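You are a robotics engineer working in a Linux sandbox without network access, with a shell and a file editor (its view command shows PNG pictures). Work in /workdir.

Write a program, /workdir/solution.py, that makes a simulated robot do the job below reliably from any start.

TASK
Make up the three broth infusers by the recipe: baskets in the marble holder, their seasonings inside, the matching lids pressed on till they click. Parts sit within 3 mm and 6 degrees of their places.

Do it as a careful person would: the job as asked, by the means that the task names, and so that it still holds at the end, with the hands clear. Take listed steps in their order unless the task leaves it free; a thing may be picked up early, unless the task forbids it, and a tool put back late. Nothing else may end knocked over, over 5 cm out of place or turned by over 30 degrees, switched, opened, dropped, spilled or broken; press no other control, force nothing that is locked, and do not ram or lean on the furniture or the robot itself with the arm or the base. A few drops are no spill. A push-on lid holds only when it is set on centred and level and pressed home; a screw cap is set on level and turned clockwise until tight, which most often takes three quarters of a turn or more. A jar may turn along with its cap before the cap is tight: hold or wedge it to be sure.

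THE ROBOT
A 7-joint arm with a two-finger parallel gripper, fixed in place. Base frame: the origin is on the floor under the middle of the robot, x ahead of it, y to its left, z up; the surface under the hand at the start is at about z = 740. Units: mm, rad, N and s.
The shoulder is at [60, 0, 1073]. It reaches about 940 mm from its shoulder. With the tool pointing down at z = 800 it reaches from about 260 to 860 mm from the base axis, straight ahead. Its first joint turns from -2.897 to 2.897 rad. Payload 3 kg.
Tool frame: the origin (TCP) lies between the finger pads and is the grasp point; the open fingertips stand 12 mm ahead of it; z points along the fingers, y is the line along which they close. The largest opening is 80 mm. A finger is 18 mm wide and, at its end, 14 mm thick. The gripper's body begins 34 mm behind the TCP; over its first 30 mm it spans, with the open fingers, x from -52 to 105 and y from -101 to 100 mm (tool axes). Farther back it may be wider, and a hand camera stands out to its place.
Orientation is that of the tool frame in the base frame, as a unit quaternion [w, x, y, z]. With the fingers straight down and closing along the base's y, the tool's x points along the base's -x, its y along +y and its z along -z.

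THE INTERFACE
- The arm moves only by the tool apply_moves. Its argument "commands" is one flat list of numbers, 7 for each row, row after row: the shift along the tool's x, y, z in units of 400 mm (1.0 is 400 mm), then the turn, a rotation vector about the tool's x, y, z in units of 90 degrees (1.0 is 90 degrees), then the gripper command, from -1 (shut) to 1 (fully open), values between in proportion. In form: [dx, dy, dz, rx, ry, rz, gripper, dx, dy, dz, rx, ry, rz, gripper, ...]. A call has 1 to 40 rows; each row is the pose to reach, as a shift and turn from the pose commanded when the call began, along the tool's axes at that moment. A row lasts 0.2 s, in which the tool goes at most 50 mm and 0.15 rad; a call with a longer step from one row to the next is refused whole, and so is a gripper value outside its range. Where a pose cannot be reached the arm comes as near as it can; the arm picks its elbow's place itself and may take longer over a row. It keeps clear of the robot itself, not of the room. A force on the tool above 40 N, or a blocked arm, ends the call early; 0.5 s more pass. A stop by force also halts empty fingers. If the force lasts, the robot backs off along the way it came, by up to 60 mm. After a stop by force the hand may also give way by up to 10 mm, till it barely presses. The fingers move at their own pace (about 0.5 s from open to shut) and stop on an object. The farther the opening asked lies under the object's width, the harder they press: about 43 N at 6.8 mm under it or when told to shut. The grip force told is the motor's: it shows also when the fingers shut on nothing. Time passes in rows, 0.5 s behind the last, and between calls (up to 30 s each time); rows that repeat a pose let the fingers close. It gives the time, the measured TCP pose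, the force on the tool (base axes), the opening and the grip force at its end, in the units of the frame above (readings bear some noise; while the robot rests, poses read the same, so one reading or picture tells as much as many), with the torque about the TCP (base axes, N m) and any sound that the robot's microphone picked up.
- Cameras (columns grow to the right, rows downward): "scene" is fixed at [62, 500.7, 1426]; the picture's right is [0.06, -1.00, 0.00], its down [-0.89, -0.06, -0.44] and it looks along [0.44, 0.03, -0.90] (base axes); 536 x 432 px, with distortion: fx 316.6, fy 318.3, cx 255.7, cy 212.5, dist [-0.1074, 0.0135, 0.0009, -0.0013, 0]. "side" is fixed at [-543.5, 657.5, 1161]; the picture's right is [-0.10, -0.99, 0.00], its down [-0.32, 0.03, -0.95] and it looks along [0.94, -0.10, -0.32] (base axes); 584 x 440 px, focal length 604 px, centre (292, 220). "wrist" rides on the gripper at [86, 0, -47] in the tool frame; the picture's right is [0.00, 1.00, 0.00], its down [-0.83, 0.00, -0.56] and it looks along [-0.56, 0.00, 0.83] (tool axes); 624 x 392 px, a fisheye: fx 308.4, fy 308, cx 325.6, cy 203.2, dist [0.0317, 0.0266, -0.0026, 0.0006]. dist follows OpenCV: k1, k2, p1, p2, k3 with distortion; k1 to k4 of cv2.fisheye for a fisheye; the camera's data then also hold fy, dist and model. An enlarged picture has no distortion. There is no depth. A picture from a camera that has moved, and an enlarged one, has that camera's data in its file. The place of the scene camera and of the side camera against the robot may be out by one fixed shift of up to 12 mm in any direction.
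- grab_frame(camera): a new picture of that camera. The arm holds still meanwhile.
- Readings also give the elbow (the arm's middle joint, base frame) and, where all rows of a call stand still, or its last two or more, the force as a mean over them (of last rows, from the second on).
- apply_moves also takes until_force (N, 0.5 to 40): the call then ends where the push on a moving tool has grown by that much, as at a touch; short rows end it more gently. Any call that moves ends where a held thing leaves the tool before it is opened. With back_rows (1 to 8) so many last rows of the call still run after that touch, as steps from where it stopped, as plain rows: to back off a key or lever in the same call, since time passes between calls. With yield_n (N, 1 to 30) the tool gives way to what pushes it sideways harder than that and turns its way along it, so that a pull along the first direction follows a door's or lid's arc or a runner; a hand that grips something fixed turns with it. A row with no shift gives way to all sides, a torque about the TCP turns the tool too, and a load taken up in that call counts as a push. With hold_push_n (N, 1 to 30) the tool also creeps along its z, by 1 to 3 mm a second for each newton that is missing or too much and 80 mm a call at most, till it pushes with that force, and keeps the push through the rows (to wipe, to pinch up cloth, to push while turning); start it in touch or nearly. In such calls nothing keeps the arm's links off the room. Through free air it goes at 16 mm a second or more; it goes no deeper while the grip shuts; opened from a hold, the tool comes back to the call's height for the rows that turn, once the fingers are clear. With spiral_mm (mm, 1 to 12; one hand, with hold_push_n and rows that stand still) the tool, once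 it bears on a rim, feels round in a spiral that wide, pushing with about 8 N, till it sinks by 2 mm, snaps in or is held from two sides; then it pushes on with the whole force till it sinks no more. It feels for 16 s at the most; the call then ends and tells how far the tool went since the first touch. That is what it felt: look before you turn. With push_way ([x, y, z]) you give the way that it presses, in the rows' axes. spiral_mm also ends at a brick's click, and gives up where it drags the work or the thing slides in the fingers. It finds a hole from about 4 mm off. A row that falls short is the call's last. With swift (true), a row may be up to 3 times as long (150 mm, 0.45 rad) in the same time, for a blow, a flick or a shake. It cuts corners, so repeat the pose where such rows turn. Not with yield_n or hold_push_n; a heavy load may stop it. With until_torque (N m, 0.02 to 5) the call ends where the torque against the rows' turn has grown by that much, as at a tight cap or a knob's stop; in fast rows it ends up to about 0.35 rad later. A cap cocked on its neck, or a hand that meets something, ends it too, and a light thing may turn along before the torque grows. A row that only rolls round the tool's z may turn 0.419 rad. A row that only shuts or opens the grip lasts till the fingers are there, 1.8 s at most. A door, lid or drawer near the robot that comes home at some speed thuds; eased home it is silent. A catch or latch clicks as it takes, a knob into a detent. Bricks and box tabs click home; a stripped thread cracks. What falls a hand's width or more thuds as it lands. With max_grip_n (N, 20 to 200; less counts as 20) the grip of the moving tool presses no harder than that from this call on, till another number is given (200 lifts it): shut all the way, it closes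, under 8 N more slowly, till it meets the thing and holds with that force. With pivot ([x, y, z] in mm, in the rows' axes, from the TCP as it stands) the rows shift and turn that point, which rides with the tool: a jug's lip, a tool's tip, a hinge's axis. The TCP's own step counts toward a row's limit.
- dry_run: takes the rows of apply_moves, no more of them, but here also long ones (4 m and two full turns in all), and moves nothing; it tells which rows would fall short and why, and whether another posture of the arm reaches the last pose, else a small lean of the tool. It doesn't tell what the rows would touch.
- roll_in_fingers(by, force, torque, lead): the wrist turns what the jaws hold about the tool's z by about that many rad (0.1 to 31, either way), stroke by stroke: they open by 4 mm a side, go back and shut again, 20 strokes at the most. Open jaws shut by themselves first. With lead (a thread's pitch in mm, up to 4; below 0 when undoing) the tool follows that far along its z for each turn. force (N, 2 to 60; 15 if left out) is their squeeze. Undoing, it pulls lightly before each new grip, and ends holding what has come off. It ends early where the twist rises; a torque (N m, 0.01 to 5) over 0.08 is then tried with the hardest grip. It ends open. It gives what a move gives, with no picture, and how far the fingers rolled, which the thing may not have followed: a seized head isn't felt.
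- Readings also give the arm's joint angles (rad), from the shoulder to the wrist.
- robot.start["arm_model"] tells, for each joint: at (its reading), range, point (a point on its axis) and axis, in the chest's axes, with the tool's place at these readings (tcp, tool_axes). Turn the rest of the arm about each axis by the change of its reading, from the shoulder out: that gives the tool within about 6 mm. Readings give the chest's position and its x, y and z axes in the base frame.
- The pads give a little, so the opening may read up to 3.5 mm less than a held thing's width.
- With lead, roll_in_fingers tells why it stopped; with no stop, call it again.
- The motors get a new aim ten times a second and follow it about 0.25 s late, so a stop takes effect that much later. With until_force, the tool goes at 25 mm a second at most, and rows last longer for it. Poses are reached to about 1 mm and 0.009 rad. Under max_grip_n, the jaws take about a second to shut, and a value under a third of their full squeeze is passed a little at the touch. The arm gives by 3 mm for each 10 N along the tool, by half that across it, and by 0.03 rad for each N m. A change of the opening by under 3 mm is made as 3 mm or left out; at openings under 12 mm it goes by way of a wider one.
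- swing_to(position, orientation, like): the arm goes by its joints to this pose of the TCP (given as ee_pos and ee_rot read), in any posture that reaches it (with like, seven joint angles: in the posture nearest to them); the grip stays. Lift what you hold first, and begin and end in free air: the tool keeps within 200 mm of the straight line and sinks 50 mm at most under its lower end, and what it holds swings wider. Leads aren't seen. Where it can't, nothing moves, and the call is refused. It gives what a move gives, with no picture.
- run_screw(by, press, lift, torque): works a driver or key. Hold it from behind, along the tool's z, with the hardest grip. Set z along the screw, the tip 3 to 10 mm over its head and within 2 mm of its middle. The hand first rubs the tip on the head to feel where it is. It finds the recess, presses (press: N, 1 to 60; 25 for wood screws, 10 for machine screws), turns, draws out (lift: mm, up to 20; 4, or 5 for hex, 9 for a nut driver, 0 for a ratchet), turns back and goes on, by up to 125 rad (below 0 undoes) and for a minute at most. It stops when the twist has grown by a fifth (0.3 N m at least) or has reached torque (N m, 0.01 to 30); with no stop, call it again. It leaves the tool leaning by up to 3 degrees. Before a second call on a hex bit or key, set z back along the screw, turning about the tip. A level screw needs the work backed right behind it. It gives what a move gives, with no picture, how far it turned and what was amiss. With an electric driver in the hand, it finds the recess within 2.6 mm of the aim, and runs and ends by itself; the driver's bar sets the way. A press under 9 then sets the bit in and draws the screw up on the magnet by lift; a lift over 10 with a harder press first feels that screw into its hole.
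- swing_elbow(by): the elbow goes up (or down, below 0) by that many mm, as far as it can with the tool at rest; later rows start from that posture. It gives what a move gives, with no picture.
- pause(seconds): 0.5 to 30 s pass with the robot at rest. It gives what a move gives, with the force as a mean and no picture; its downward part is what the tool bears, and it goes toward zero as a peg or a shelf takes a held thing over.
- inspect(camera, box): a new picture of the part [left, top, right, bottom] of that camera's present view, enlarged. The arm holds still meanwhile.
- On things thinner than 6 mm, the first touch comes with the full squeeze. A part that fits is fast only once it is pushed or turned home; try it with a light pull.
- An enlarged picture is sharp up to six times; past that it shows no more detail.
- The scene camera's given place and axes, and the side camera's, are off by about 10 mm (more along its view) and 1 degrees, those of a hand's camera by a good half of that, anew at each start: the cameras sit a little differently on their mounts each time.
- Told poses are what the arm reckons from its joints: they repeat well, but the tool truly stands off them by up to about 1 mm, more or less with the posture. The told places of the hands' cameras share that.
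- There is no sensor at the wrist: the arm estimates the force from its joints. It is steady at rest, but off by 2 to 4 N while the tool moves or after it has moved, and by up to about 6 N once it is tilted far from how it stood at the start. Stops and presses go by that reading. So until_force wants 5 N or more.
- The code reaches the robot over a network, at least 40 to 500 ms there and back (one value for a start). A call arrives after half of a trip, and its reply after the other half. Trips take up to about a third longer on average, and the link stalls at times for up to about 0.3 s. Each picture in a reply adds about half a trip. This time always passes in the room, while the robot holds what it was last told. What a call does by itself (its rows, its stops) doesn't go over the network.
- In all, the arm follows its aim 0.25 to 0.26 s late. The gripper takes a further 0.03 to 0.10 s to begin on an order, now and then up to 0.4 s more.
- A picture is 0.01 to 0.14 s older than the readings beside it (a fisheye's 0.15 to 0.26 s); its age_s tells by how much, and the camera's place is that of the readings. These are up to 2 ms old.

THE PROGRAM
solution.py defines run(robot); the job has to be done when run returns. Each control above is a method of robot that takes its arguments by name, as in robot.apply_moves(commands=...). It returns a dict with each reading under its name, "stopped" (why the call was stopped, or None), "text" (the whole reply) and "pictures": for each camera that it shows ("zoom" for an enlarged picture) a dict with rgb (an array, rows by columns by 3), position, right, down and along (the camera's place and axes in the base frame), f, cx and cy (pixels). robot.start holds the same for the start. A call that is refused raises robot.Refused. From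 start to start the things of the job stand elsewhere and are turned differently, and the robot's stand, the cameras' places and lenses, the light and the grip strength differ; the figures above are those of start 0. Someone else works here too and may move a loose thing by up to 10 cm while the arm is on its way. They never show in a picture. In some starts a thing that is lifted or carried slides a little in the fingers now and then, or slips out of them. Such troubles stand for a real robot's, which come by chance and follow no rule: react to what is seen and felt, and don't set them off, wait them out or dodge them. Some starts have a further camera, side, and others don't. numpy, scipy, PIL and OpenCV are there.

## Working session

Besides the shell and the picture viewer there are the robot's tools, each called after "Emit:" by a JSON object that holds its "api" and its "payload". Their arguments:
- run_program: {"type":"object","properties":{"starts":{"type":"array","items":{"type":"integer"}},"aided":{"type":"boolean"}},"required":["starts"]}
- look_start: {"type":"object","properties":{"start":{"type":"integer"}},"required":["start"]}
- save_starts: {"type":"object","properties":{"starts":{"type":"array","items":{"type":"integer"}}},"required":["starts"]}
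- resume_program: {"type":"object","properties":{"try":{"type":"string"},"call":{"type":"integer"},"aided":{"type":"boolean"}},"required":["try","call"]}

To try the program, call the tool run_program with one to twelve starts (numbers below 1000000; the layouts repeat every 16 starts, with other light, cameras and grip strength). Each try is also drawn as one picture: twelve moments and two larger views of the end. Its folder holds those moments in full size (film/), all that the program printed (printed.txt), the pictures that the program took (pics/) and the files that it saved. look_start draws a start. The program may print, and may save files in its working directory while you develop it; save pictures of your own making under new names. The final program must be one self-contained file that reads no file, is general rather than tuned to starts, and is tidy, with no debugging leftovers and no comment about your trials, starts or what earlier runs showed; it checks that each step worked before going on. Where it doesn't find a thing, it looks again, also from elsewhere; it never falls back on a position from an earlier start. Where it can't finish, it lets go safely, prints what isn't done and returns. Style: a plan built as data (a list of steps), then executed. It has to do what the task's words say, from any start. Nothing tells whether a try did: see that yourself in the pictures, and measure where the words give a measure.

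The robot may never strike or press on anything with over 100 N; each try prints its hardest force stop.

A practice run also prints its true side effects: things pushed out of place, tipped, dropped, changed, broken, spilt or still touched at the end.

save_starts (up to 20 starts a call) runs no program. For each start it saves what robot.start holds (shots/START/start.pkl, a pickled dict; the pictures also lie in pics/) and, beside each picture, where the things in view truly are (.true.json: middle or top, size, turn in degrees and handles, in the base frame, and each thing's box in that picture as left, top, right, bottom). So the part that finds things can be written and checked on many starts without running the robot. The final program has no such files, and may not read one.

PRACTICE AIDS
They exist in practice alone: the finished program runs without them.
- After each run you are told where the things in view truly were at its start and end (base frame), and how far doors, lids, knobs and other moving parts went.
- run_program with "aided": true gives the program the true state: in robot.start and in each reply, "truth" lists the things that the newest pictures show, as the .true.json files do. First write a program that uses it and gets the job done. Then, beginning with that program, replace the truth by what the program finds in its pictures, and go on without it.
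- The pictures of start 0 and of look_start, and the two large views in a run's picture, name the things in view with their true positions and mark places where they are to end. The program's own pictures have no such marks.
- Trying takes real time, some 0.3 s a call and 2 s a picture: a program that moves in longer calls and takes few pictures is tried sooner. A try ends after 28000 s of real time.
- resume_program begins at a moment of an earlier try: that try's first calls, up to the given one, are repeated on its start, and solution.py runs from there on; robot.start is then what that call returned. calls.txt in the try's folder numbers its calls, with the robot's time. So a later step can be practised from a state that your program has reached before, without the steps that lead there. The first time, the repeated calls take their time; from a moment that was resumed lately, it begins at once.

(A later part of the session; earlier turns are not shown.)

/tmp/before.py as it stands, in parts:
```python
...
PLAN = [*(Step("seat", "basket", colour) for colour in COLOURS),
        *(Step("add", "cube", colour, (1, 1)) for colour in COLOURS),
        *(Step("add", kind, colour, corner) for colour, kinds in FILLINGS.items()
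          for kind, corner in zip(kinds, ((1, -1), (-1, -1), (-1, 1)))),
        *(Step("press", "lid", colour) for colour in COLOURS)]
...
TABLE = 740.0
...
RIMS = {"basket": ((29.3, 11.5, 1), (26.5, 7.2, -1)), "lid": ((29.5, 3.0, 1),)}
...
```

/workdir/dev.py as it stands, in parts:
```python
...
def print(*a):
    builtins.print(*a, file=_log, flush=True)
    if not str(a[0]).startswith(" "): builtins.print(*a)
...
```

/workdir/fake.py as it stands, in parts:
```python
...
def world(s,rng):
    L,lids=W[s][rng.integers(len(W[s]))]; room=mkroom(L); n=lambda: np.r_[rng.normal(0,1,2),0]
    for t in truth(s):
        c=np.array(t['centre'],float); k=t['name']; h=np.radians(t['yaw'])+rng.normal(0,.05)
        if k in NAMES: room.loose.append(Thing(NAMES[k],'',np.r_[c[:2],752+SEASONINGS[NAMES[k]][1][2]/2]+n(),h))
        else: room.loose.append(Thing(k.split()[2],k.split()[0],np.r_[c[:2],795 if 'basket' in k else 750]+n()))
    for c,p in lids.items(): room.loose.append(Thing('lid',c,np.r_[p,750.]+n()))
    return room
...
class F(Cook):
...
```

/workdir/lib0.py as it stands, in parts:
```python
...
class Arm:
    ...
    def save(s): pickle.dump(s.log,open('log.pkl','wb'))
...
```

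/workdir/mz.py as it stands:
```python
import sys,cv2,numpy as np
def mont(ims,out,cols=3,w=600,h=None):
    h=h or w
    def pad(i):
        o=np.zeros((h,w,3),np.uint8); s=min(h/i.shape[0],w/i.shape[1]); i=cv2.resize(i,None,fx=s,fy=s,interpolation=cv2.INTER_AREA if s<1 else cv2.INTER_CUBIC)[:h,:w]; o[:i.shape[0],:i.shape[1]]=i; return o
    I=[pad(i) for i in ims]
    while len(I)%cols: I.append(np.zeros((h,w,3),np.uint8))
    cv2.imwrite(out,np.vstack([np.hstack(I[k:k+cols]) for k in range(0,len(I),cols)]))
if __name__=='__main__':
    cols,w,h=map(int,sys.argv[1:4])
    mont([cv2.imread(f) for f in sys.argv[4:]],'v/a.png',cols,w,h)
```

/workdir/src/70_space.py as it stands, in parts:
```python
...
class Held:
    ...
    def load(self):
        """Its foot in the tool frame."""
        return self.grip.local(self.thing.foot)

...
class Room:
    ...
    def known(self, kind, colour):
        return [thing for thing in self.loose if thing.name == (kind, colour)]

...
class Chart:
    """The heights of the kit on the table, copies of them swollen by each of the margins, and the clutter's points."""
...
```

View /workdir/ends_066.png

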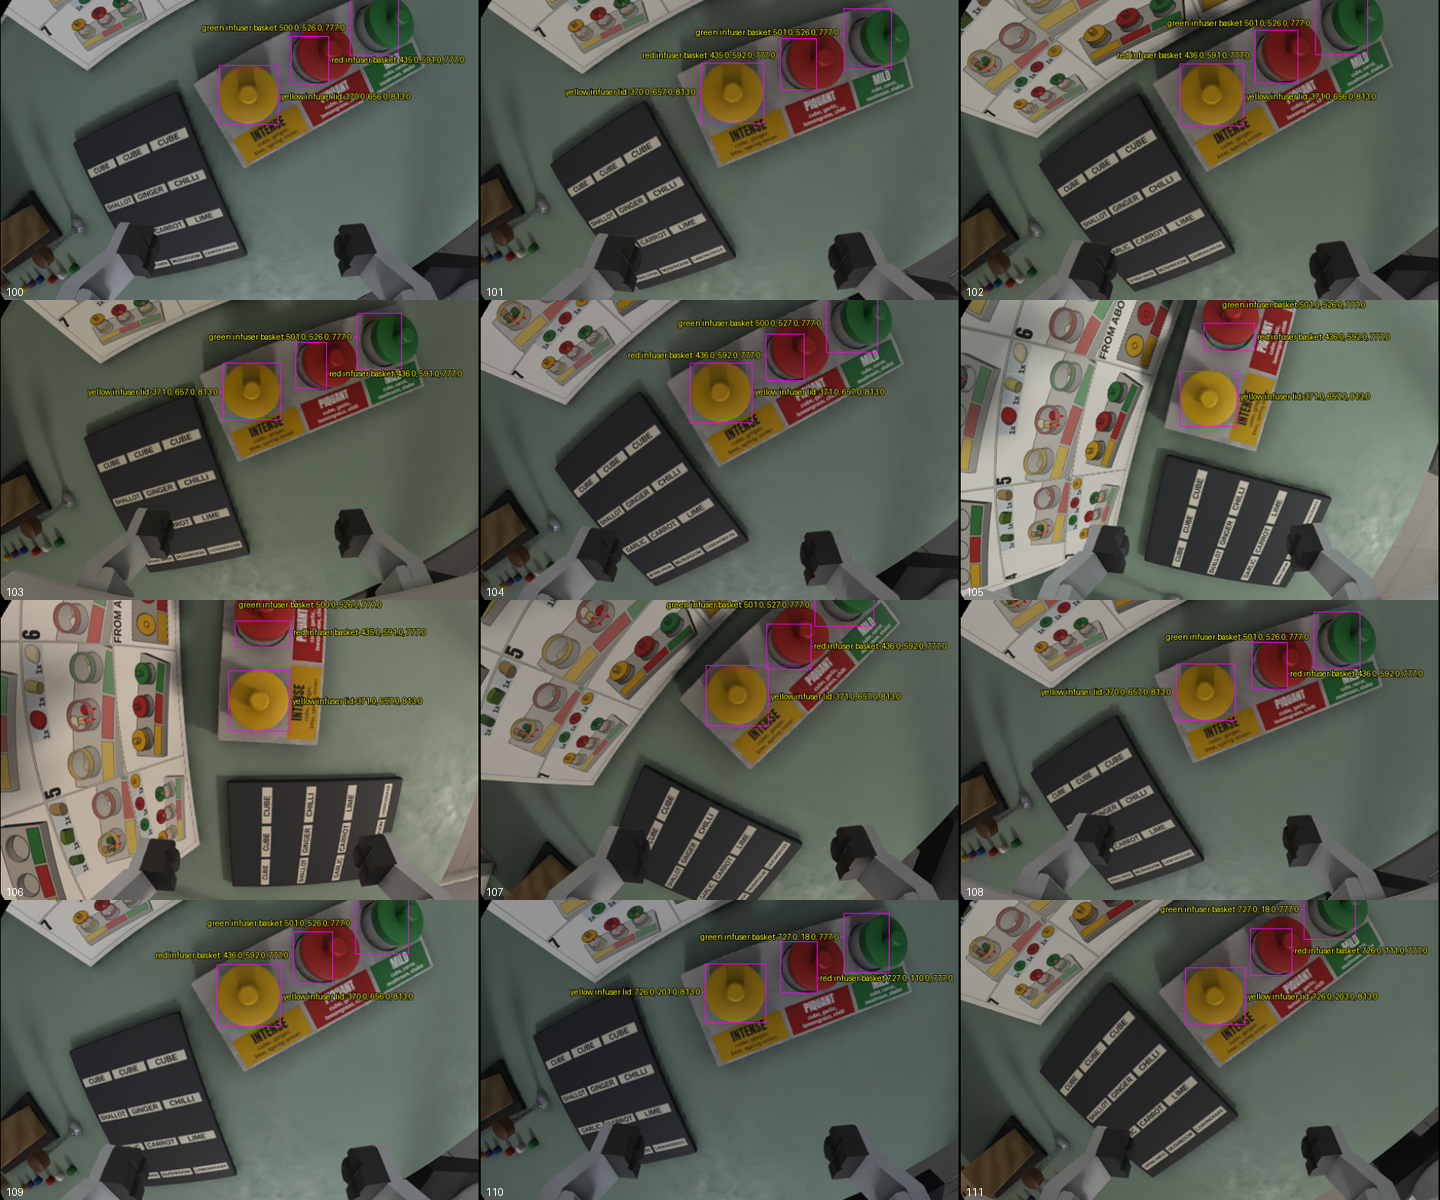

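Emit:
{"api": "run_program", "payload": {"starts": [112,113,114,115]}}

```text
start 112: the program ran to its end; ended at 527 s after 286 calls; force stops 0; side effects: none; picture: runs/067_start112/film.png
truly, at the start (base frame, mm): yellow infuser basket middle [595.0, 444.0, 767.0], turned -42.0 degrees; bouillon cube middle [227.0, 835.0, 759.0], turned -78.0 degrees; ginger chunk middle [205.0, 753.0, 760.0], turned -65.0 degrees; lime chunk middle [184.0, 671.0, 761.0], turned -52.0 degrees; spring onion chunk middle [72.0, 744.0, 760.0], turned -39.0 degrees; red infuser basket middle [674.0, 529.0, 767.0], turned -40.0 degrees; bouillon cube middle [257.0, 783.0, 759.0], turned -76.0 degrees; small peeled clove middle [123.0, 774.0, 760.0], turned -63.0 degrees; lemongrass chunk middle [132.0, 641.0, 759.0], turned -50.0 degrees; red cherry pepper middle [236.0, 701.0, 760.0], turned -37.0 degrees; green infuser basket middle [412.0, 410.0, 767.0], turned -74.0 degrees; bouillon cube middle [288.0, 732.0, 759.0], turned -74.0 degrees; carrot chunk middle [154.0, 723.0, 759.0], turned -61.0 degrees; mushroom cap middle [102.0, 692.0, 760.0], turned -48.0 degrees; small shallot middle [175.0, 805.0, 760.0], turned -85.0 degrees; yellow infuser lid middle [761.0, 466.0, 755.0], turned -21.0 degrees
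truly, at the end (base frame, mm): yellow infuser basket middle [370.0, 656.0, 777.0], turned -36.0 degrees; bouillon cube middle [385.0, 664.0, 761.0], turned -159.0 degrees; ginger chunk middle [372.0, 653.0, 766.0], turned -60.0 degrees; lime chunk middle [365.0, 668.0, 759.0], turned 13.0 degrees; spring onion chunk middle [362.0, 640.0, 764.0], turned -43.0 degrees; red infuser basket middle [436.0, 592.0, 777.0], turned -41.0 degrees; bouillon cube middle [447.0, 592.0, 761.0], turned -43.0 degrees; small peeled clove middle [432.0, 609.0, 764.0], turned 151.0 degrees; lemongrass chunk middle [423.0, 590.0, 761.0], turned -129.0 degrees; red cherry pepper middle [435.0, 575.0, 762.0], turned -73.0 degrees; green infuser basket middle [501.0, 527.0, 777.0], turned -74.0 degrees; bouillon cube middle [514.0, 528.0, 761.0], turned -62.0 degrees; carrot chunk middle [500.0, 542.0, 764.0], turned -170.0 degrees; mushroom cap middle [503.0, 512.0, 762.0], turned 137.0 degrees; small shallot middle [483.0, 530.0, 762.0], turned -116.0 degrees; yellow infuser lid middle [370.0, 656.0, 813.0], turned -16.0 degrees

start 113: the program ran to its end; ended at 548 s after 283 calls; force stops 0; side effects: none; picture: runs/067_start113/film.png
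truly, at the start (base frame, mm): yellow infuser basket middle [722.0, -82.0, 767.0], turned -88.0 degrees; bouillon cube middle [768.0, 485.0, 759.0], turned -104.0 degrees; ginger chunk middle [712.0, 422.0, 760.0], turned -91.0 degrees; lime chunk middle [657.0, 358.0, 761.0], turned -78.0 degrees; spring onion chunk middle [589.0, 474.0, 760.0], turned -65.0 degrees; red infuser basket middle [896.0, -90.0, 767.0], turned -75.0 degrees; bouillon cube middle [772.0, 426.0, 759.0], turned -102.0 degrees; small peeled clove middle [649.0, 478.0, 760.0], turned -89.0 degrees; lemongrass chunk middle [596.0, 354.0, 759.0], turned -76.0 degrees; red cherry pepper middle [716.0, 362.0, 760.0], turned -63.0 degrees; green infuser basket middle [545.0, -81.0, 767.0], turned -114.0 degrees; bouillon cube middle [776.0, 366.0, 759.0], turned -100.0 degrees; carrot chunk middle [652.0, 418.0, 759.0], turned -87.0 degrees; mushroom cap middle [593.0, 414.0, 760.0], turned -74.0 degrees; small shallot middle [709.0, 482.0, 760.0], turned -111.0 degrees; yellow infuser lid middle [838.0, -185.0, 755.0], turned -111.0 degrees
truly, at the end (base frame, mm): yellow infuser basket middle [727.0, 202.0, 777.0], turned -88.0 degrees; bouillon cube middle [734.0, 196.0, 761.0], turned -81.0 degrees; ginger chunk middle [733.0, 206.0, 776.0], turned 10.0 degrees; lime chunk middle [732.0, 216.0, 760.0], turned 28.0 degrees; spring onion chunk middle [710.0, 197.0, 764.0], turned -62.0 degrees; red infuser basket middle [727.0, 110.0, 777.0], turned -121.0 degrees; bouillon cube middle [735.0, 102.0, 761.0], turned -100.0 degrees; small peeled clove middle [732.0, 102.0, 776.0], turned 169.0 degrees; lemongrass chunk middle [737.0, 125.0, 765.0], turned -1.0 degrees; red cherry pepper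 middle [710.0, 115.0, 762.0], turned 96.0 degrees; green infuser basket middle [727.0, 18.0, 777.0], turned -111.0 degrees; bouillon cube middle [735.0, 10.0, 761.0], turned -112.0 degrees; carrot chunk middle [736.0, 30.0, 765.0], turned -62.0 degrees; mushroom cap middle [714.0, 6.0, 765.0], turned -43.0 degrees; small shallot middle [716.0, 27.0, 762.0], turned 86.0 degrees; yellow infuser lid middle [727.0, 202.0, 813.0], turned -110.0 degrees

start 114: the program ran to its end; ended at 325 s after 163 calls; force stops 0; side effects: none; picture: runs/067_start114/film.png
truly, at the start (base frame, mm): yellow infuser basket middle [723.0, -107.0, 767.0], turned -96.0 degrees; bouillon cube middle [765.0, 444.0, 759.0], turned -120.0 degrees; ginger chunk middle [694.0, 398.0, 760.0], turned -107.0 degrees; lime chunk middle [623.0, 351.0, 761.0], turned -94.0 degrees; spring onion chunk middle [589.0, 481.0, 760.0], turned -81.0 degrees; red infuser basket middle [917.0, -80.0, 767.0], turned -112.0 degrees; bouillon cube middle [752.0, 385.0, 759.0], turned -118.0 degrees; small peeled clove middle [647.0, 469.0, 760.0], turned -105.0 degrees; lemongrass chunk middle [564.0, 364.0, 759.0], turned -92.0 degrees; red cherry pepper middle [681.0, 339.0, 760.0], turned -79.0 degrees; green infuser basket middle [528.0, -55.0, 767.0], turned -95.0 degrees; bouillon cube middle [740.0, 326.0, 759.0], turned -116.0 degrees; carrot chunk middle [635.0, 410.0, 759.0], turned -103.0 degrees; mushroom cap middle [576.0, 422.0, 760.0], turned -90.0 degrees; small shallot middle [706.0, 456.0, 760.0], turned -127.0 degrees; yellow infuser lid middle [888.0, -169.0, 755.0], turned -87.0 degrees
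truly, at the end (base frame, mm): yellow infuser basket middle [723.0, -107.0, 767.0], turned -96.0 degrees; bouillon cube middle [765.0, 444.0, 759.0], turned -120.0 degrees; ginger chunk middle [694.0, 398.0, 760.0], turned -107.0 degrees; lime chunk middle [623.0, 351.0, 761.0], turned -94.0 degrees; spring onion chunk middle [589.0, 481.0, 760.0], turned -81.0 degrees; red infuser basket middle [938.0, -15.0, 772.0], turned 165.0 degrees; bouillon cube middle [752.0, 385.0, 759.0], turned -118.0 degrees; small peeled clove middle [647.0, 469.0, 760.0], turned -105.0 degrees; lemongrass chunk middle [564.0, 364.0, 759.0], turned -92.0 degrees; red cherry pepper middle [681.0, 339.0, 760.0], turned -79.0 degrees; green infuser basket middle [726.0, 18.0, 777.0], turned -95.0 degrees; bouillon cube middle [740.0, 326.0, 759.0], turned -116.0 degrees; carrot chunk middle [635.0, 410.0, 759.0], turned -103.0 degrees; mushroom cap middle [576.0, 422.0, 760.0], turned -90.0 degrees; small shallot middle [706.0, 456.0, 760.0], turned -127.0 degrees; yellow infuser lid middle [888.0, -169.0, 755.0], turned -87.0 degrees
Could not seat the basket of the red infuser: stopped in row 4: the held thing left the tool; the commanded pose is now the measured one.
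Could not seat the basket of the red infuser: the basket is not to be seen.
Could not seat the basket of the red infuser: the basket is not to be seen.
Could not seat the basket of the red infuser: the basket is not to be seen.
Could not seat the basket of the red infuser: the basket is not to be seen.
Not done: seat the basket of the red infuser.
Not done: seat the basket of the yellow infuser.
Not done: add the cube of the green infuser.
Not done: add the cube of the red infuser.
Not done: add the cube of the yellow infuser.
Not done: add the spring onion of the yellow infuser.
Not done: add the lime of the yellow infuser.
Not done: add the ginger of the yellow infuser.
Not done: add the chilli of the red infuser.
Not done: add the lemongrass of the red infuser.
Not done: add the garlic of the red infuser.
Not done: add the shallot of the green infuser.
Not done: add the mushroom of the green infuser.
Not done: add the carrot of the green infuser.
Not done: press the lid of the green infuser.
Not done: press the lid of the red infuser.
Not done: press the lid of the yellow infuser.

start 115: the program ran to its end; ended at 532 s after 281 calls; force stops 0; side effects: none; picture: runs/067_start115/film.png
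truly, at the start (base frame, mm): yellow infuser basket middle [578.0, 454.0, 767.0], turned -47.0 degrees; bouillon cube middle [221.0, 836.0, 759.0], turned -69.0 degrees; ginger chunk middle [212.0, 752.0, 760.0], turned -56.0 degrees; lime chunk middle [203.0, 667.0, 761.0], turned -43.0 degrees; spring onion chunk middle [81.0, 723.0, 760.0], turned -30.0 degrees; red infuser basket middle [654.0, 502.0, 767.0], turned -58.0 degrees; bouillon cube middle [259.0, 789.0, 759.0], turned -67.0 degrees; small peeled clove middle [128.0, 761.0, 760.0], turned -54.0 degrees; lemongrass chunk middle [156.0, 630.0, 759.0], turned -41.0 degrees; red cherry pepper middle [249.0, 704.0, 760.0], turned -28.0 degrees; green infuser basket middle [410.0, 317.0, 767.0], turned -21.0 degrees; bouillon cube middle [296.0, 742.0, 759.0], turned -65.0 degrees; carrot chunk middle [165.0, 714.0, 759.0], turned -52.0 degrees; mushroom cap middle [118.0, 676.0, 760.0], turned -39.0 degrees; small shallot middle [174.0, 798.0, 760.0], turned -76.0 degrees; yellow infuser lid middle [756.0, 463.0, 755.0], turned -26.0 degrees
truly, at the end (base frame, mm): yellow infuser basket middle [370.0, 657.0, 777.0], turned -46.0 degrees; bouillon cube middle [385.0, 657.0, 761.0], turned -166.0 degrees; ginger chunk middle [368.0, 658.0, 771.0], turned -105.0 degrees; lime chunk middle [367.0, 670.0, 759.0], turned -8.0 degrees; spring onion chunk middle [363.0, 640.0, 764.0], turned -57.0 degrees; red infuser basket middle [436.0, 591.0, 777.0], turned -60.0 degrees; bouillon cube middle [450.0, 590.0, 761.0], turned -47.0 degrees; small peeled clove middle [439.0, 610.0, 761.0], turned 153.0 degrees; lemongrass chunk middle [422.0, 599.0, 762.0], turned 55.0 degrees; red cherry pepper middle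 [437.0, 579.0, 764.0], turned 17.0 degrees; green infuser basket middle [501.0, 527.0, 777.0], turned -35.0 degrees; bouillon cube middle [512.0, 527.0, 761.0], turned -135.0 degrees; carrot chunk middle [503.0, 541.0, 771.0], turned -59.0 degrees; mushroom cap middle [485.0, 534.0, 764.0], turned 126.0 degrees; small shallot middle [499.0, 514.0, 762.0], turned -139.0 degrees; yellow infuser lid middle [370.0, 657.0, 813.0], turned -25.0 degrees
```

View /workdir/runs/067_start114/film.png

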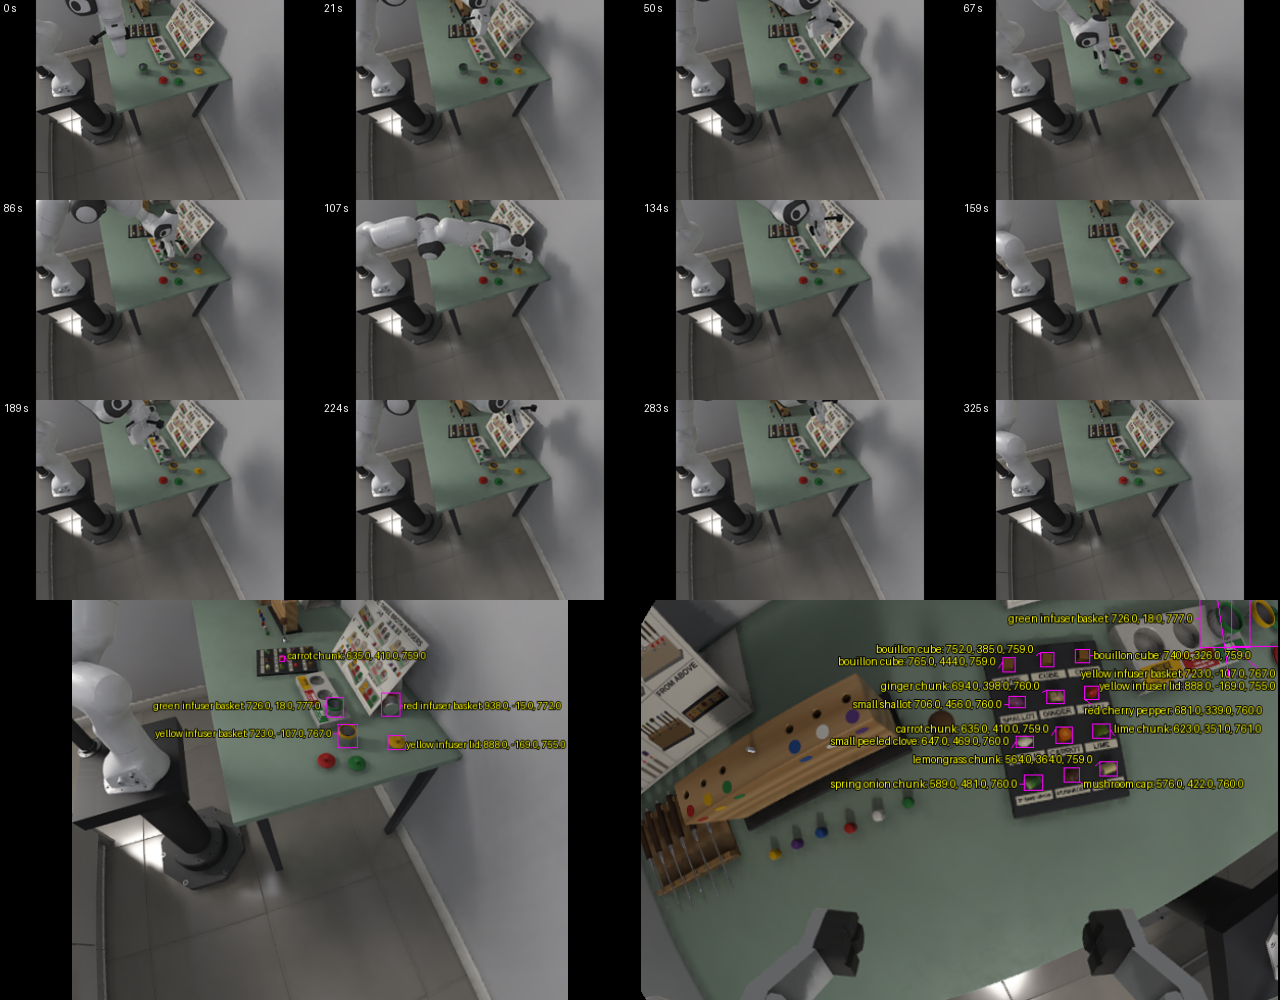

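```bash
cd /workdir; sed -n 30,100p runs/067_start114/calls.txt | tr '\n' ';'; echo; ls runs/067_start114/pics/*.png | xargs -n1 basename | tr '\n' ' '; cat dev.py; cat dv.py
```

```text
30 73.7 s apply_moves;31 75.2 s apply_moves;32 78.5 s apply_moves;33 78.8 s grab_frame;34 80.5 s apply_moves;35 82.5 s apply_moves;36 85.8 s apply_moves;37 87.2 s apply_moves;38 88.5 s apply_moves;39 91.4 s apply_moves;40 91.6 s grab_frame;41 94.8 s apply_moves;42 95.1 s grab_frame;43 100.3 s apply_moves;44 102.3 s apply_moves;45 105.3 s apply_moves;46 106.9 s apply_moves;47 108.9 s apply_moves;48 110.4 s apply_moves;49 111.8 s apply_moves;50 112.8 s apply_moves;51 116.5 s apply_moves;52 116.7 s grab_frame;53 120.5 s apply_moves;54 120.8 s grab_frame;55 124.5 s apply_moves;56 124.7 s grab_frame;57 127.7 s apply_moves;58 128.0 s grab_frame;59 131.2 s apply_moves;60 131.5 s grab_frame;61 134.2 s apply_moves;62 134.5 s grab_frame;63 138.0 s apply_moves;64 138.2 s grab_frame;65 141.6 s apply_moves;66 141.8 s grab_frame;67 146.1 s apply_moves;68 146.3 s grab_frame;69 148.6 s swing_elbow;70 151.2 s apply_moves;71 151.4 s grab_frame;72 156.0 s apply_moves;73 156.3 s grab_frame;74 159.3 s swing_elbow;75 161.6 s apply_moves;76 161.9 s grab_frame;77 165.8 s apply_moves;78 166.0 s grab_frame;79 168.2 s apply_moves;80 173.1 s apply_moves;81 173.3 s grab_frame;82 175.9 s apply_moves;83 176.2 s grab_frame;84 179.2 s apply_moves;85 179.4 s grab_frame;86 182.7 s apply_moves;87 182.9 s grab_frame;88 185.6 s apply_moves;89 185.8 s grab_frame;90 189.2 s apply_moves;91 189.4 s grab_frame;92 192.8 s apply_moves;93 193.0 s grab_frame;94 197.3 s apply_moves;95 197.6 s grab_frame;96 201.2 s apply_moves;97 201.5 s grab_frame;98 206.1 s apply_moves;99 206.3 s grab_frame;100 210.0 s apply_moves;
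000_scene.png 000_side.png 000_wrist.png 002_wrist.png 005_wrist.png 008_wrist.png 010_wrist.png 013_wrist.png 016_wrist.png 018_wrist.png 021_wrist.png 025_wrist.png 028_wrist.png 031_wrist.png 034_wrist.png 037_wrist.png 045_wrist.png 054_wrist.png 056_wrist.png 069_wrist.png 072_wrist.png 074_wrist.png 077_wrist.png 079_wrist.png 081_wrist.png 084_wrist.png 087_wrist.png 089_wrist.png 093_wrist.png 095_wrist.png 099_wrist.png 101_wrist.png 105_wrist.png 107_wrist.png 110_wrist.png 112_wrist.png 114_wrist.png 117_wrist.png 119_wrist.png 121_wrist.png 124_wrist.png 126_wrist.png 128_wrist.png 132_wrist.png 137_wrist.png 139_wrist.png 141_wrist.png 143_wrist.png 146_wrist.png 148_wrist.png 150_wrist.png 152_wrist.png 155_wrist.png 157_wrist.png 160_wrist.png 164_wrist.png 168_wrist.png 170_wrist.png 173_wrist.png 175_wrist.png 177_wrist.png 179_wrist.png 181_wrist.png 184_wrist.png 187_wrist.png 189_wrist.png 192_wrist.png 195_wrist.png 
# ---------------------------------------------------------------- DEV ONLY
import pickle, time as _t, traceback
_send, _look, _run, _carry_out = Arm.send, Cook.look, run, Cook.carry_out
_log = open("log.txt", "w"); _n = [0]; _shots = []; _step = [""]
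import builtins
def print(*a):
    builtins.print(*a, file=_log, flush=True)
    if not str(a[0]).startswith(" "): builtins.print(*a)
def _dsend(self, rows, **o):
    ok = _send(self, rows, **o); r = self.reply; _n[0] += 1
    extra = [l for l in r["text"].split("\n") if any(w in l.lower() for w in ("sound", "click", "reach", "stop", "heard", "short", "thud"))]
    print(" ", _n[0], f"t{r['time']:.0f}", len(rows), o, f"j{self.jaws:.0f}", np.round(r["ee_pos"], 1), "err", np.round(r["ee_pos"] - rows[-1].at, 1), f"y{self.aim.yaw - azimuth(self.aim.at):.2f} l{np.linalg.norm(self.aim.lean):.2f} o{r['opening']:.1f} g{r['grasp_force']:.0f}", np.round(r["wrist_force"]), np.round(r["joint angles"], 1), *extra)
    return ok
def _dlook(self):
    v = _look(self); _n[0] += 1
    _shots.append(dict(n=_n[0], step=_step[0], pic=v.picture, mount=self.mount, white=self.white, pose=(self.arm.pose.at, self.arm.pose.yaw, self.arm.pose.lean), opening=self.arm.opening))
    print(" ", _n[0], "look", len(_shots) - 1)
    return v
def _dcarry(self, step):
    _step[0] = str(step); print("  ==", step, f"cpu {_t.process_time():.0f}")
    _state[0] = self
    return _carry_out(self, step)
_state = [None]
_elbow = Arm.raise_elbow
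def _delbow(self):
    r0 = self.reply; _elbow(self); r = self.reply
    if r is not r0:
        _n[0] += 1; print(" ", _n[0], "elbow", f"t{r['time']:.0f}", np.round(r["ee_pos"] - np.array(r0["ee_pos"]), 1), np.round(r0["elbow"]), np.round(r["elbow"]), np.round(r["joint angles"], 1), r["stopped"])
Arm.raise_elbow = _delbow
_notice = Cook.notice
def _dnotice(self, view, middle, reach):
    before = list(self.room.loose); seen = _notice(self, view, middle, reach); now = self.room.loose
    f = lambda t: f"{t.colour}{t.kind}@{t.at[0]:.0f},{t.at[1]:.0f},{t.at[2]:.0f}/{t.misfit:.1f}"
    same = lambda t, l: any(o.name == t.name and apart(o.at, t.at) < 5 for o in l)
    _shots[-1]["notice"] = (middle, reach)
    print("   notice +", *[f(t) for t in now if not same(t, before)], "| -", *[f(t) for t in before if not same(t, now)], "| =", *[f(t) for t in seen if t in now and same(t, before)], "| x", *[f(t) for t in seen if t not in now])
    return seen
Cook.notice = _dnotice
Arm.send, Cook.look, Cook.carry_out = _dsend, _dlook, _dcarry
_fh, _ff, _ca, _sink, _ph = fit_held, fit_fallen, changed_area, Arm.sink_to, Arm.press_home
def fit_held(view, kind, colour, top, pose):
    r = _fh(view, kind, colour, top, pose); print("   held", (r[0] - top).round(1), np.degrees(r[1]).round(1), round(r[2], 2)); return r
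def fit_fallen(*a):
    r = _ff(*a); print("   fallen", r[0].round(1), r[1].round(2), round(r[2], 2)); return r
def changed_area(*a):
    r = _ca(*a); print("   changed", r); return r
def _dsink(self, goal, slack):
    _sink(self, goal, slack); print("   sink dz", (self.pose.at - goal.at).round(1))
Arm.sink_to = _dsink
_fr = fit_rim
def fit_rim(view, kind, colour, top, play):
    r = _fr(view, kind, colour, top, play)
    if play == 4.0: print("   check", kind, (r[0] - top).round(1), round(r[1], 2))
    return r
def run(robot):
    try: _run(robot)
    finally:
        c = _state[0]; d = {}
        if c:
            f = lambda s: s and (s.frame.origin, s.frame.angle, s.u, s.v)
            d = dict(holder=f(c.room.holder), card=f(c.room.card), board=f(c.room.board), clutter=c.room.clutter.data)
        for e in _shots: e["pic"] = {**e["pic"], "rgb": cv2.imencode(".png", e["pic"]["rgb"])[1]}
        pickle.dump(dict(shots=_shots, **d), open("log.pkl", "wb"))
import glob,json,pickle
for f in sorted(glob.glob('/workdir/src/*.py')): exec(compile(open(f).read(),f,'exec'))
from mz import mont
np.set_printoptions(precision=2,suppress=True,linewidth=170)
def loadpic(f):
    p=json.load(open(f[:-4]+'.json')); p={k:(np.array(v) if isinstance(v,list) else v) for k,v in p.items()}; p['rgb']=cv2.imread(f)[...,::-1].copy(); return p
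def u8(c,g=1.0): return np.clip(np.nan_to_num(c)*g,0,255).astype('u1')[...,::-1].copy()
def truth(s): return json.load(open(f'/workdir/shots/{s%16}/pics/000_scene.true.json'))['things']
def loadrun(d):
    L=pickle.load(open(f'/workdir/runs/{d}/log.pkl','rb'))
    for e in L['shots']: e['pic']['rgb']=cv2.imdecode(e['pic']['rgb'],1)
    return L
def shotview(L,k,hide=True):
    e=L['shots'][k]; v=View(e['pic'],e['mount']); pose=Pose(*e['pose'])
    if hide and e['mount'].any():
        for p in finger_points(e['opening'],10.0): v.hide(pose.world(p))
    return v,pose,e
def mkroom(L):
    S=lambda t: t and Slab(Frame(t[0],t[1]),t[2],t[3])
    r=Room(S(L['holder']).frame); r.card=S(L['card']); r.board=S(L['board']); r.clutter=cKDTree(L['clutter']); return r
def dots(im,px,col,z=2):
    for p in px: cv2.circle(im,(int(round((p[0]+.5)*z)),int(round((p[1]+.5)*z))),1,col,-1)
def big(v,z=2,g=1.3,raw=True): return cv2.resize(u8(v.picture['rgb'].astype('f4') if raw else v.rgb,g),None,fx=z,fy=z,interpolation=cv2.INTER_CUBIC)
def old_board_views():
    cal=pickle.load(open('/workdir/cal6.pkl','rb'))
    for s in (2,3,4,6,9,10):
        L={e['tag']:e for e in pickle.load(open(f'/workdir/runs/006_start{s}/log.pkl','rb'))}; m,o,a=cal[s]; H=Frame(o,a)
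        V={t:View(e['pic'],m) for t,e in L.items() if 'dist' in e['pic']}
        for t,v in V.items():
            for P in finger_points(80): v.hide(Pose(*L[t]['aim']).world(P))
        w=np.median([np.nanmedian(V[t+'f'].colours(H.world([[[u,v,0] for u in (-132,-46,46,132) for v in range(-28,40,4)]])),(0,1)) for t in ('c0','c1','c2','c3','c4','c5')],0)
        for tag in ('bd','bn'): yield s,tag,V[tag],w,H
def garlic(s): return np.array([t['centre'] for t in truth(s) if 'clove' in t['name']][0])
```

```bash
cd /workdir && python - <<'EOF'
from PIL import Image, ImageDraw
import json
names=['056','069','072','074','077','079']
S=Image.new('RGB',(624*2,392*3))
for k,n in enumerate(names):
    im=Image.open(f'runs/067_start114/pics/{n}_wrist.png').convert('RGB')
    j=json.load(open(f'runs/067_start114/pics/{n}_wrist.json'))
    print(n,[round(x) for x in j['position']],[round(x,2) for x in j['along']])
    ImageDraw.Draw(im).text((4,4),n,fill=(255,255,0))
    S.paste(im,(k%2*624,k//2*392))
S.save('v/s114.png')
EOF
cat x7.py; cat fake.py
```

```text
056 [918, -80, 965] [-0.04, 0.03, -1.0]
069 [726, 110, 956] [0.1, 0.23, -0.97]
072 [916, -83, 1109] [-0.03, 0.04, -1.0]
074 [966, -77, 1110] [0.04, 0.01, -1.0]
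077 [861, 13, 1110] [-0.05, 0.02, -1.0]
079 [862, -178, 1111] [-0.05, 0.02, -1.0]
# ---- experiment: deliberate drops with recovery; no food
import os
_rng = np.random.default_rng(int.from_bytes(os.urandom(4), "little")); _r = _rng.uniform
PLAN = [s for s in PLAN if s.action != "add"]
_haul, _dropped = Cook.haul, set()
def _xhaul(c, goal, place):
    t = c.held.thing
    if t.name in _dropped: return _haul(c, goal, place)
    _dropped.add(t.name)
    if t.kind == 'basket' and _r() < 0.6: return _haul(c, goal, place)
    u0 = WELL_U[t.colour]; p = _r()
    if t.kind == "basket":
        u, v = (141 + _r(3, 22), _r(-50, 0)) if p < 0.25 and t.colour == "green" else (u0 + _r(-20, 50), -73 - _r(0, 22)) if p < 0.6 else [u0, 0] + _r(6, 26) * unit(_r(-2, 0))
        foot = 786
    else:
        u, v = (u0 + _r(-20, 50), -73 - _r(-5, 22)) if p < 0.5 else [u0, 0] + _r(5, 40) * unit(_r(-2.5, -0.5))
        foot = 843 if p < 0.5 else 828
    spot = c.room.holder.frame.world([u, v, foot + RIM_HEIGHT[t.kind] - HOLDER_TOP])
    _haul(c, c.held.pose_for(spot, c.yaw_for(spot)), spot)
    c.arm.move(c.arm.aim, jaws=OPEN, settle=3); c.arm.move(c.arm.aim, jaws=0.0)
    raise Trouble(f"dropped at {u:.0f},{v:.0f}")
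Cook.haul = _xhaul
"""Kinematic dry run of the whole plan. fake.py SEED N MOVE layouts..."""
from dv import *
import sys,os,re,builtins,time
NAMES={'bouillon cube':'cube','ginger chunk':'ginger','lime chunk':'lime','spring onion chunk':'spring onion','small peeled clove':'garlic','lemongrass chunk':'lemongrass','red cherry pepper':'chilli','carrot chunk':'carrot','mushroom cap':'mushroom','small shallot':'shallot'}
def worlds():
    if os.path.exists('worlds.pkl'): return pickle.load(open('worlds.pkl','rb'))
    out={}
    for d in sorted(glob.glob('runs/*_start*/log.pkl')):
        r=d.split('/')[1]; s=int(r.split('start')[1])
        if int(r[:3])<54: continue
        L=pickle.load(open(d,'rb')); L.pop('shots')
        if 'holder' not in L: continue
        txt=open(f'runs/{r}/log.txt').read().split('==')[0]; lids={}
        for c,x,y in re.findall(r'(red|green)lid@(-?\d+),(-?\d+)',txt): lids[c]=(float(x),float(y))
        if len(lids)==2: out.setdefault(s%16,[]).append((L,lids))
    pickle.dump(out,open('worlds.pkl','wb')); return out
W=worlds()
def world(s,rng):
    L,lids=W[s][rng.integers(len(W[s]))]; room=mkroom(L); n=lambda: np.r_[rng.normal(0,1,2),0]
    for t in truth(s):
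        c=np.array(t['centre'],float); k=t['name']; h=np.radians(t['yaw'])+rng.normal(0,.05)
        if k in NAMES: room.loose.append(Thing(NAMES[k],'',np.r_[c[:2],752+SEASONINGS[NAMES[k]][1][2]/2]+n(),h))
        else: room.loose.append(Thing(k.split()[2],k.split()[0],np.r_[c[:2],795 if 'basket' in k else 750]+n()))
    for c,p in lids.items(): room.loose.append(Thing('lid',c,np.r_[p,750.]+n()))
    return room
class FArm(Arm):
    def __init__(s): s.jaws=OPEN; s.clicks=0; s.aim=Pose(np.array([400.,400,1000]),0.8); s.w=0; s.reply=dict(grasp_force=10); s.bad=[]; s.top=0
    pose=property(lambda s:s.aim); opening=property(lambda s:max(s.jaws,s.w))
    def send(s,rows,**o):
        for r in rows:
            st,b,ro=r.posture()
            if st>719 or not -2.07<ro<3.64: s.bad.append((round(st),round(b,2),round(ro,2)))
            if s.w: s.top=max(s.top,r.at[2])
        s.aim=rows[-1].shifted(np.random.normal(0,.4,3)); return True
    def pinch(s,w): s.jaws=w-3; return True
    def sink_to(s,g,sl): s.go(g)
    def press_home(s,g): s.go(g); return True
    def raise_elbow(s): pass
class F(Cook):
    def __init__(s,room):
        s.arm=FArm(); s.room=room; s.mount=np.zeros(6); s.wanted=[0]*30; s.held=s.taken=s.last_seen=None; s.well_poses={}; s.clicked=set(); s.notes=[]
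    def look(s): return None
    def notice(s,*a): return list(s.room.loose)
    def measure_held(s): pass
    def check_grip(s): s.arm.w=s.held.width
    def release(s): s.arm.w=0; s.arm.jaws=s.held.width+2; Cook.release(s)
    def seated(s,st): s.look_at_well(st.colour); s.room.baskets[st.colour]=Thing('basket',st.colour,s.room.well(st.colour)); return True
    def added(s,st): s.look_at_well(st.colour); return True
    def pressed(s,st): s.look_at_well(st.colour); s.room.lids[st.colour]=Thing('lid',st.colour,s.room.lid_place(st.colour)); return True
def shove(room,th,rng):
    ch=room.chart(without=th)
    for _ in range(200):
        at=th.at+np.r_[rng.uniform(40,100)*unit(rng.uniform(0,7)),0]; base=th.at[2]-th.height
        P=at+np.vstack([circle(24)*r for r in (th.tiers[0][0]+8,th.tiers[0][0]/2)]); H=ch.heights[ch.cells(P)]
        if apart(at,SHOULDER)<885 and np.ptp(H)<1 and H[0]<=base+1 and ch.clutter.query(at)[0]>40:
            at[2]=H[0]+th.height; th.at=at; return
def play(room,rng,move):
    c=F(room); tops=[]
    for st in PLAN:
        if move and not ((st.kind in RIMS) == (move==1)):
            th=min(room.known(st.kind,st.colour if st.kind in RIMS else ''),key=lambda t:apart(t.at,room.holder.frame.origin)); room.loose.remove(th)
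            if st.action=='seat': room.baskets[st.colour]=Thing('basket',st.colour,room.well(st.colour))
            continue
        th=min(room.known(st.kind,st.colour if st.kind in RIMS else ''),key=lambda t:apart(t.at,room.holder.frame.origin))
        if move: shove(room,th,rng)
        state=pickle.dumps((vars(c.arm.aim),[vars(t) for t in room.loose],list(room.baskets),list(room.lids)))
        try:
            c.arm.top=0; getattr(c,st.action)(st); {"seat":c.seated,"add":c.added,"press":c.pressed}[st.action](st); tops.append(c.arm.top)
        except Trouble as t:
            c.notes.append(f"!!{st.kind}{st.colour[0]} {room.holder.frame.local(th.at)[:2].round()} r{apart(th.at,SHOULDER):.0f}{' held'*bool(c.held)}: {t}"); c.held=None; c.arm.w=0; c.arm.aim=Pose(np.array([400.,400,1000]),0.8)
            if th in room.loose: room.loose.remove(th)
            if st.action=='seat': c.seated(st)
        if c.arm.bad: c.notes.append(f"?{st.kind}{st.colour[0]} {c.arm.bad[0]}"); c.arm.bad=[]
    return c.notes,max(tops)
if __name__=='__main__':
    seed,n,move,*S=map(int,sys.argv[1:])
    for s in S or sorted(W):
        for k in range(n):
            rng=np.random.default_rng([seed+k,s]); np.random.seed(seed+k); t=time.time(); notes,top=play(world(s,rng),rng,move)
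            print(s,seed+k,f"top{top:.0f} {time.time()-t:.0f}s",' | '.join(notes),flush=True)
```

View /workdir/v/s114.png

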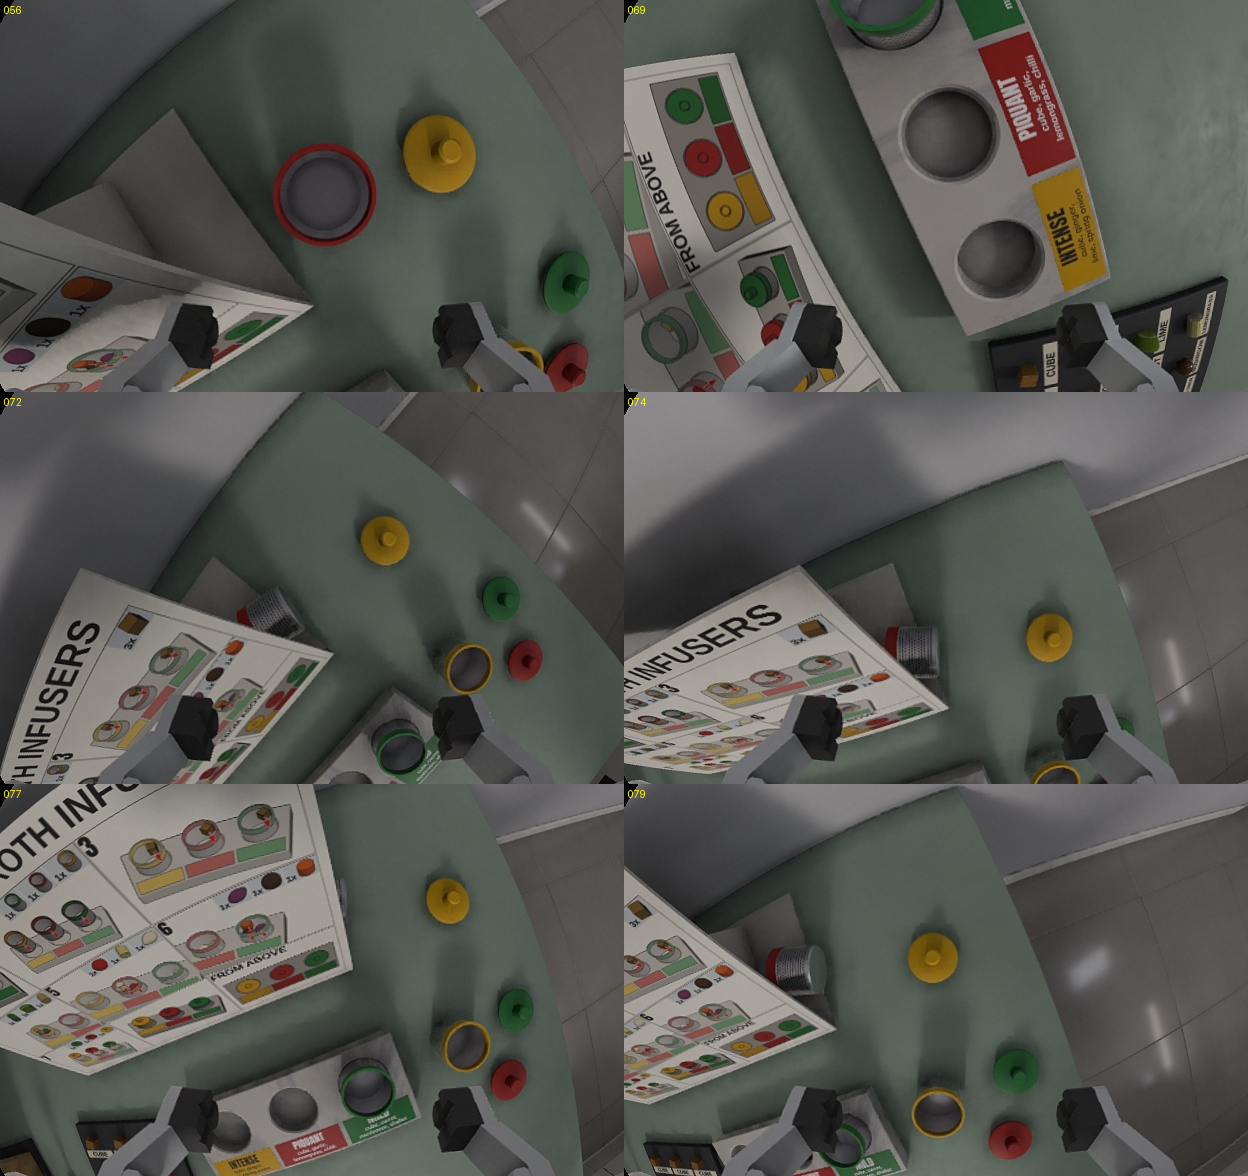

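```bash
cd /workdir && cat > t60.py <<'EOF'
"""Prints the carry routes of baskets and lids. t60.py layouts.."""
import sys
import fake
from fake import *
import dv
_route=dv.Chart.route
def route(self,start,goal,opening,load,shunned):
    way=_route(self,start,goal,opening,load,shunned)
    if len(load) and show[0]:
        P=[start,*way]; out=[]
        for k,p in enumerate(P):
            if k and np.linalg.norm(p.at-P[k-1].at)<1e-6: continue
            f=p.world(load); out.append(f"({f[:,0].mean():.0f},{f[:,1].mean():.0f},h{f[:,2].min()-TABLE:.0f} sl{np.degrees(np.arcsin(min(1,np.ptp(f[:,2])/59))):.0f} y{p.yaw:.1f} l{np.linalg.norm(p.lean):.1f})")
        print('   ',show[0],*out)
    return way
dv.Chart.route=route
show=[None]
for s in map(int,sys.argv[1:]):
    rng=np.random.default_rng([0,s]); room=world(s,rng); c=F(room); print('layout',s)
    for st in PLAN:
        show[0]=st.kind in RIMS and st.colour[0]+st.kind[0]
        if st.action=='add':
            room.loose.remove(room.known(st.kind,'')[0]); continue
        getattr(c,st.action)(st); {"seat":c.seated,"press":c.pressed}[st.action](st)
EOF
python t60.py 2 1 15 14 0 9 | grep -v "^    .l"; cat > x10.py <<'EOF'
def run(robot):
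    s=robot.start; print(s["ee_pos"], s["ee_rot"], s["opening"], s["text"])
EOF
```

```text
layout 2
    gb (529,-54,h45 sl0 y0.8 l0.0) (727,18,h46 sl0 y0.8 l0.0)
    rb (916,-82,h45 sl0 y0.7 l0.5) (916,-82,h126 sl0 y0.7 l0.5) (855,-38,h126 sl0 y0.7 l0.5) (727,110,h126 sl0 y0.9 l0.5) (727,110,h46 sl0 y0.9 l0.5)
    yb (722,-107,h45 sl0 y1.4 l0.0) (722,-107,h86 sl0 y1.4 l0.0) (605,114,h86 sl0 y1.4 l0.0) (727,202,h86 sl0 y1.4 l0.0) (727,202,h46 sl0 y1.4 l0.0)
layout 1
    gb (544,-80,h45 sl0 y0.8 l0.0) (725,18,h46 sl0 y0.8 l0.0)
    rb (896,-91,h44 sl0 y0.3 l0.3) (896,-91,h66 sl0 y0.3 l0.3) (785,66,h66 sl0 y-0.1 l0.3) (725,110,h66 sl0 y-0.3 l0.3) (725,110,h46 sl0 y-0.3 l0.3)
    yb (721,-83,h45 sl0 y-0.8 l0.0) (543,59,h45 sl0 y-0.8 l0.0) (725,202,h46 sl0 y-0.8 l0.0)
layout 15
    gb (555,-85,h45 sl0 y0.8 l0.0) (726,18,h46 sl0 y0.8 l0.0)
    rb (862,-64,h44 sl0 y0.7 l0.2) (787,66,h44 sl0 y0.7 l0.2) (727,110,h46 sl0 y0.7 l0.2)
    yb (716,-92,h45 sl0 y1.2 l0.0) (716,-92,h86 sl0 y1.2 l0.0) (605,114,h86 sl0 y1.2 l0.0) (727,202,h86 sl0 y1.2 l0.0) (727,202,h46 sl0 y1.2 l0.0)
layout 14
    gb (525,-7,h45 sl0 y0.8 l0.1) (726,16,h46 sl0 y0.8 l0.1)
    rb (814,-99,h45 sl0 y0.8 l0.0) (801,108,h45 sl0 y0.8 l0.0) (726,108,h46 sl0 y0.8 l0.0)
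    yb (729,-88,h45 sl0 y1.3 l0.0) (548,56,h45 sl0 y1.3 l0.0) (727,200,h46 sl0 y1.3 l0.0)
layout 0
    gb (411,411,h46 sl0 y0.8 l0.0) (500,526,h46 sl0 y0.8 l0.0)
    rb (674,530,h45 sl0 y0.7 l0.2) (674,530,h66 sl0 y0.7 l0.2) (553,618,h66 sl0 y0.7 l0.2) (435,591,h66 sl0 y0.7 l0.2) (435,591,h46 sl0 y0.7 l0.2)
    yb (596,445,h44 sl0 y-0.4 l0.0) (338,445,h44 sl0 y-0.4 l0.0) (370,656,h46 sl0 y-0.4 l0.0)
layout 9
    gb (447,313,h45 sl0 y0.8 l0.0) (501,526,h46 sl0 y0.8 l0.0)
    rb (624,591,h45 sl0 y1.6 l0.2) (624,591,h126 sl0 y1.6 l0.2) (436,591,h126 sl0 y1.6 l0.2) (436,591,h46 sl0 y1.6 l0.2)
    yb (582,449,h44 sl0 y2.1 l0.0) (331,446,h44 sl0 y1.8 l0.0) (371,656,h46 sl0 y1.6 l0.0)
```

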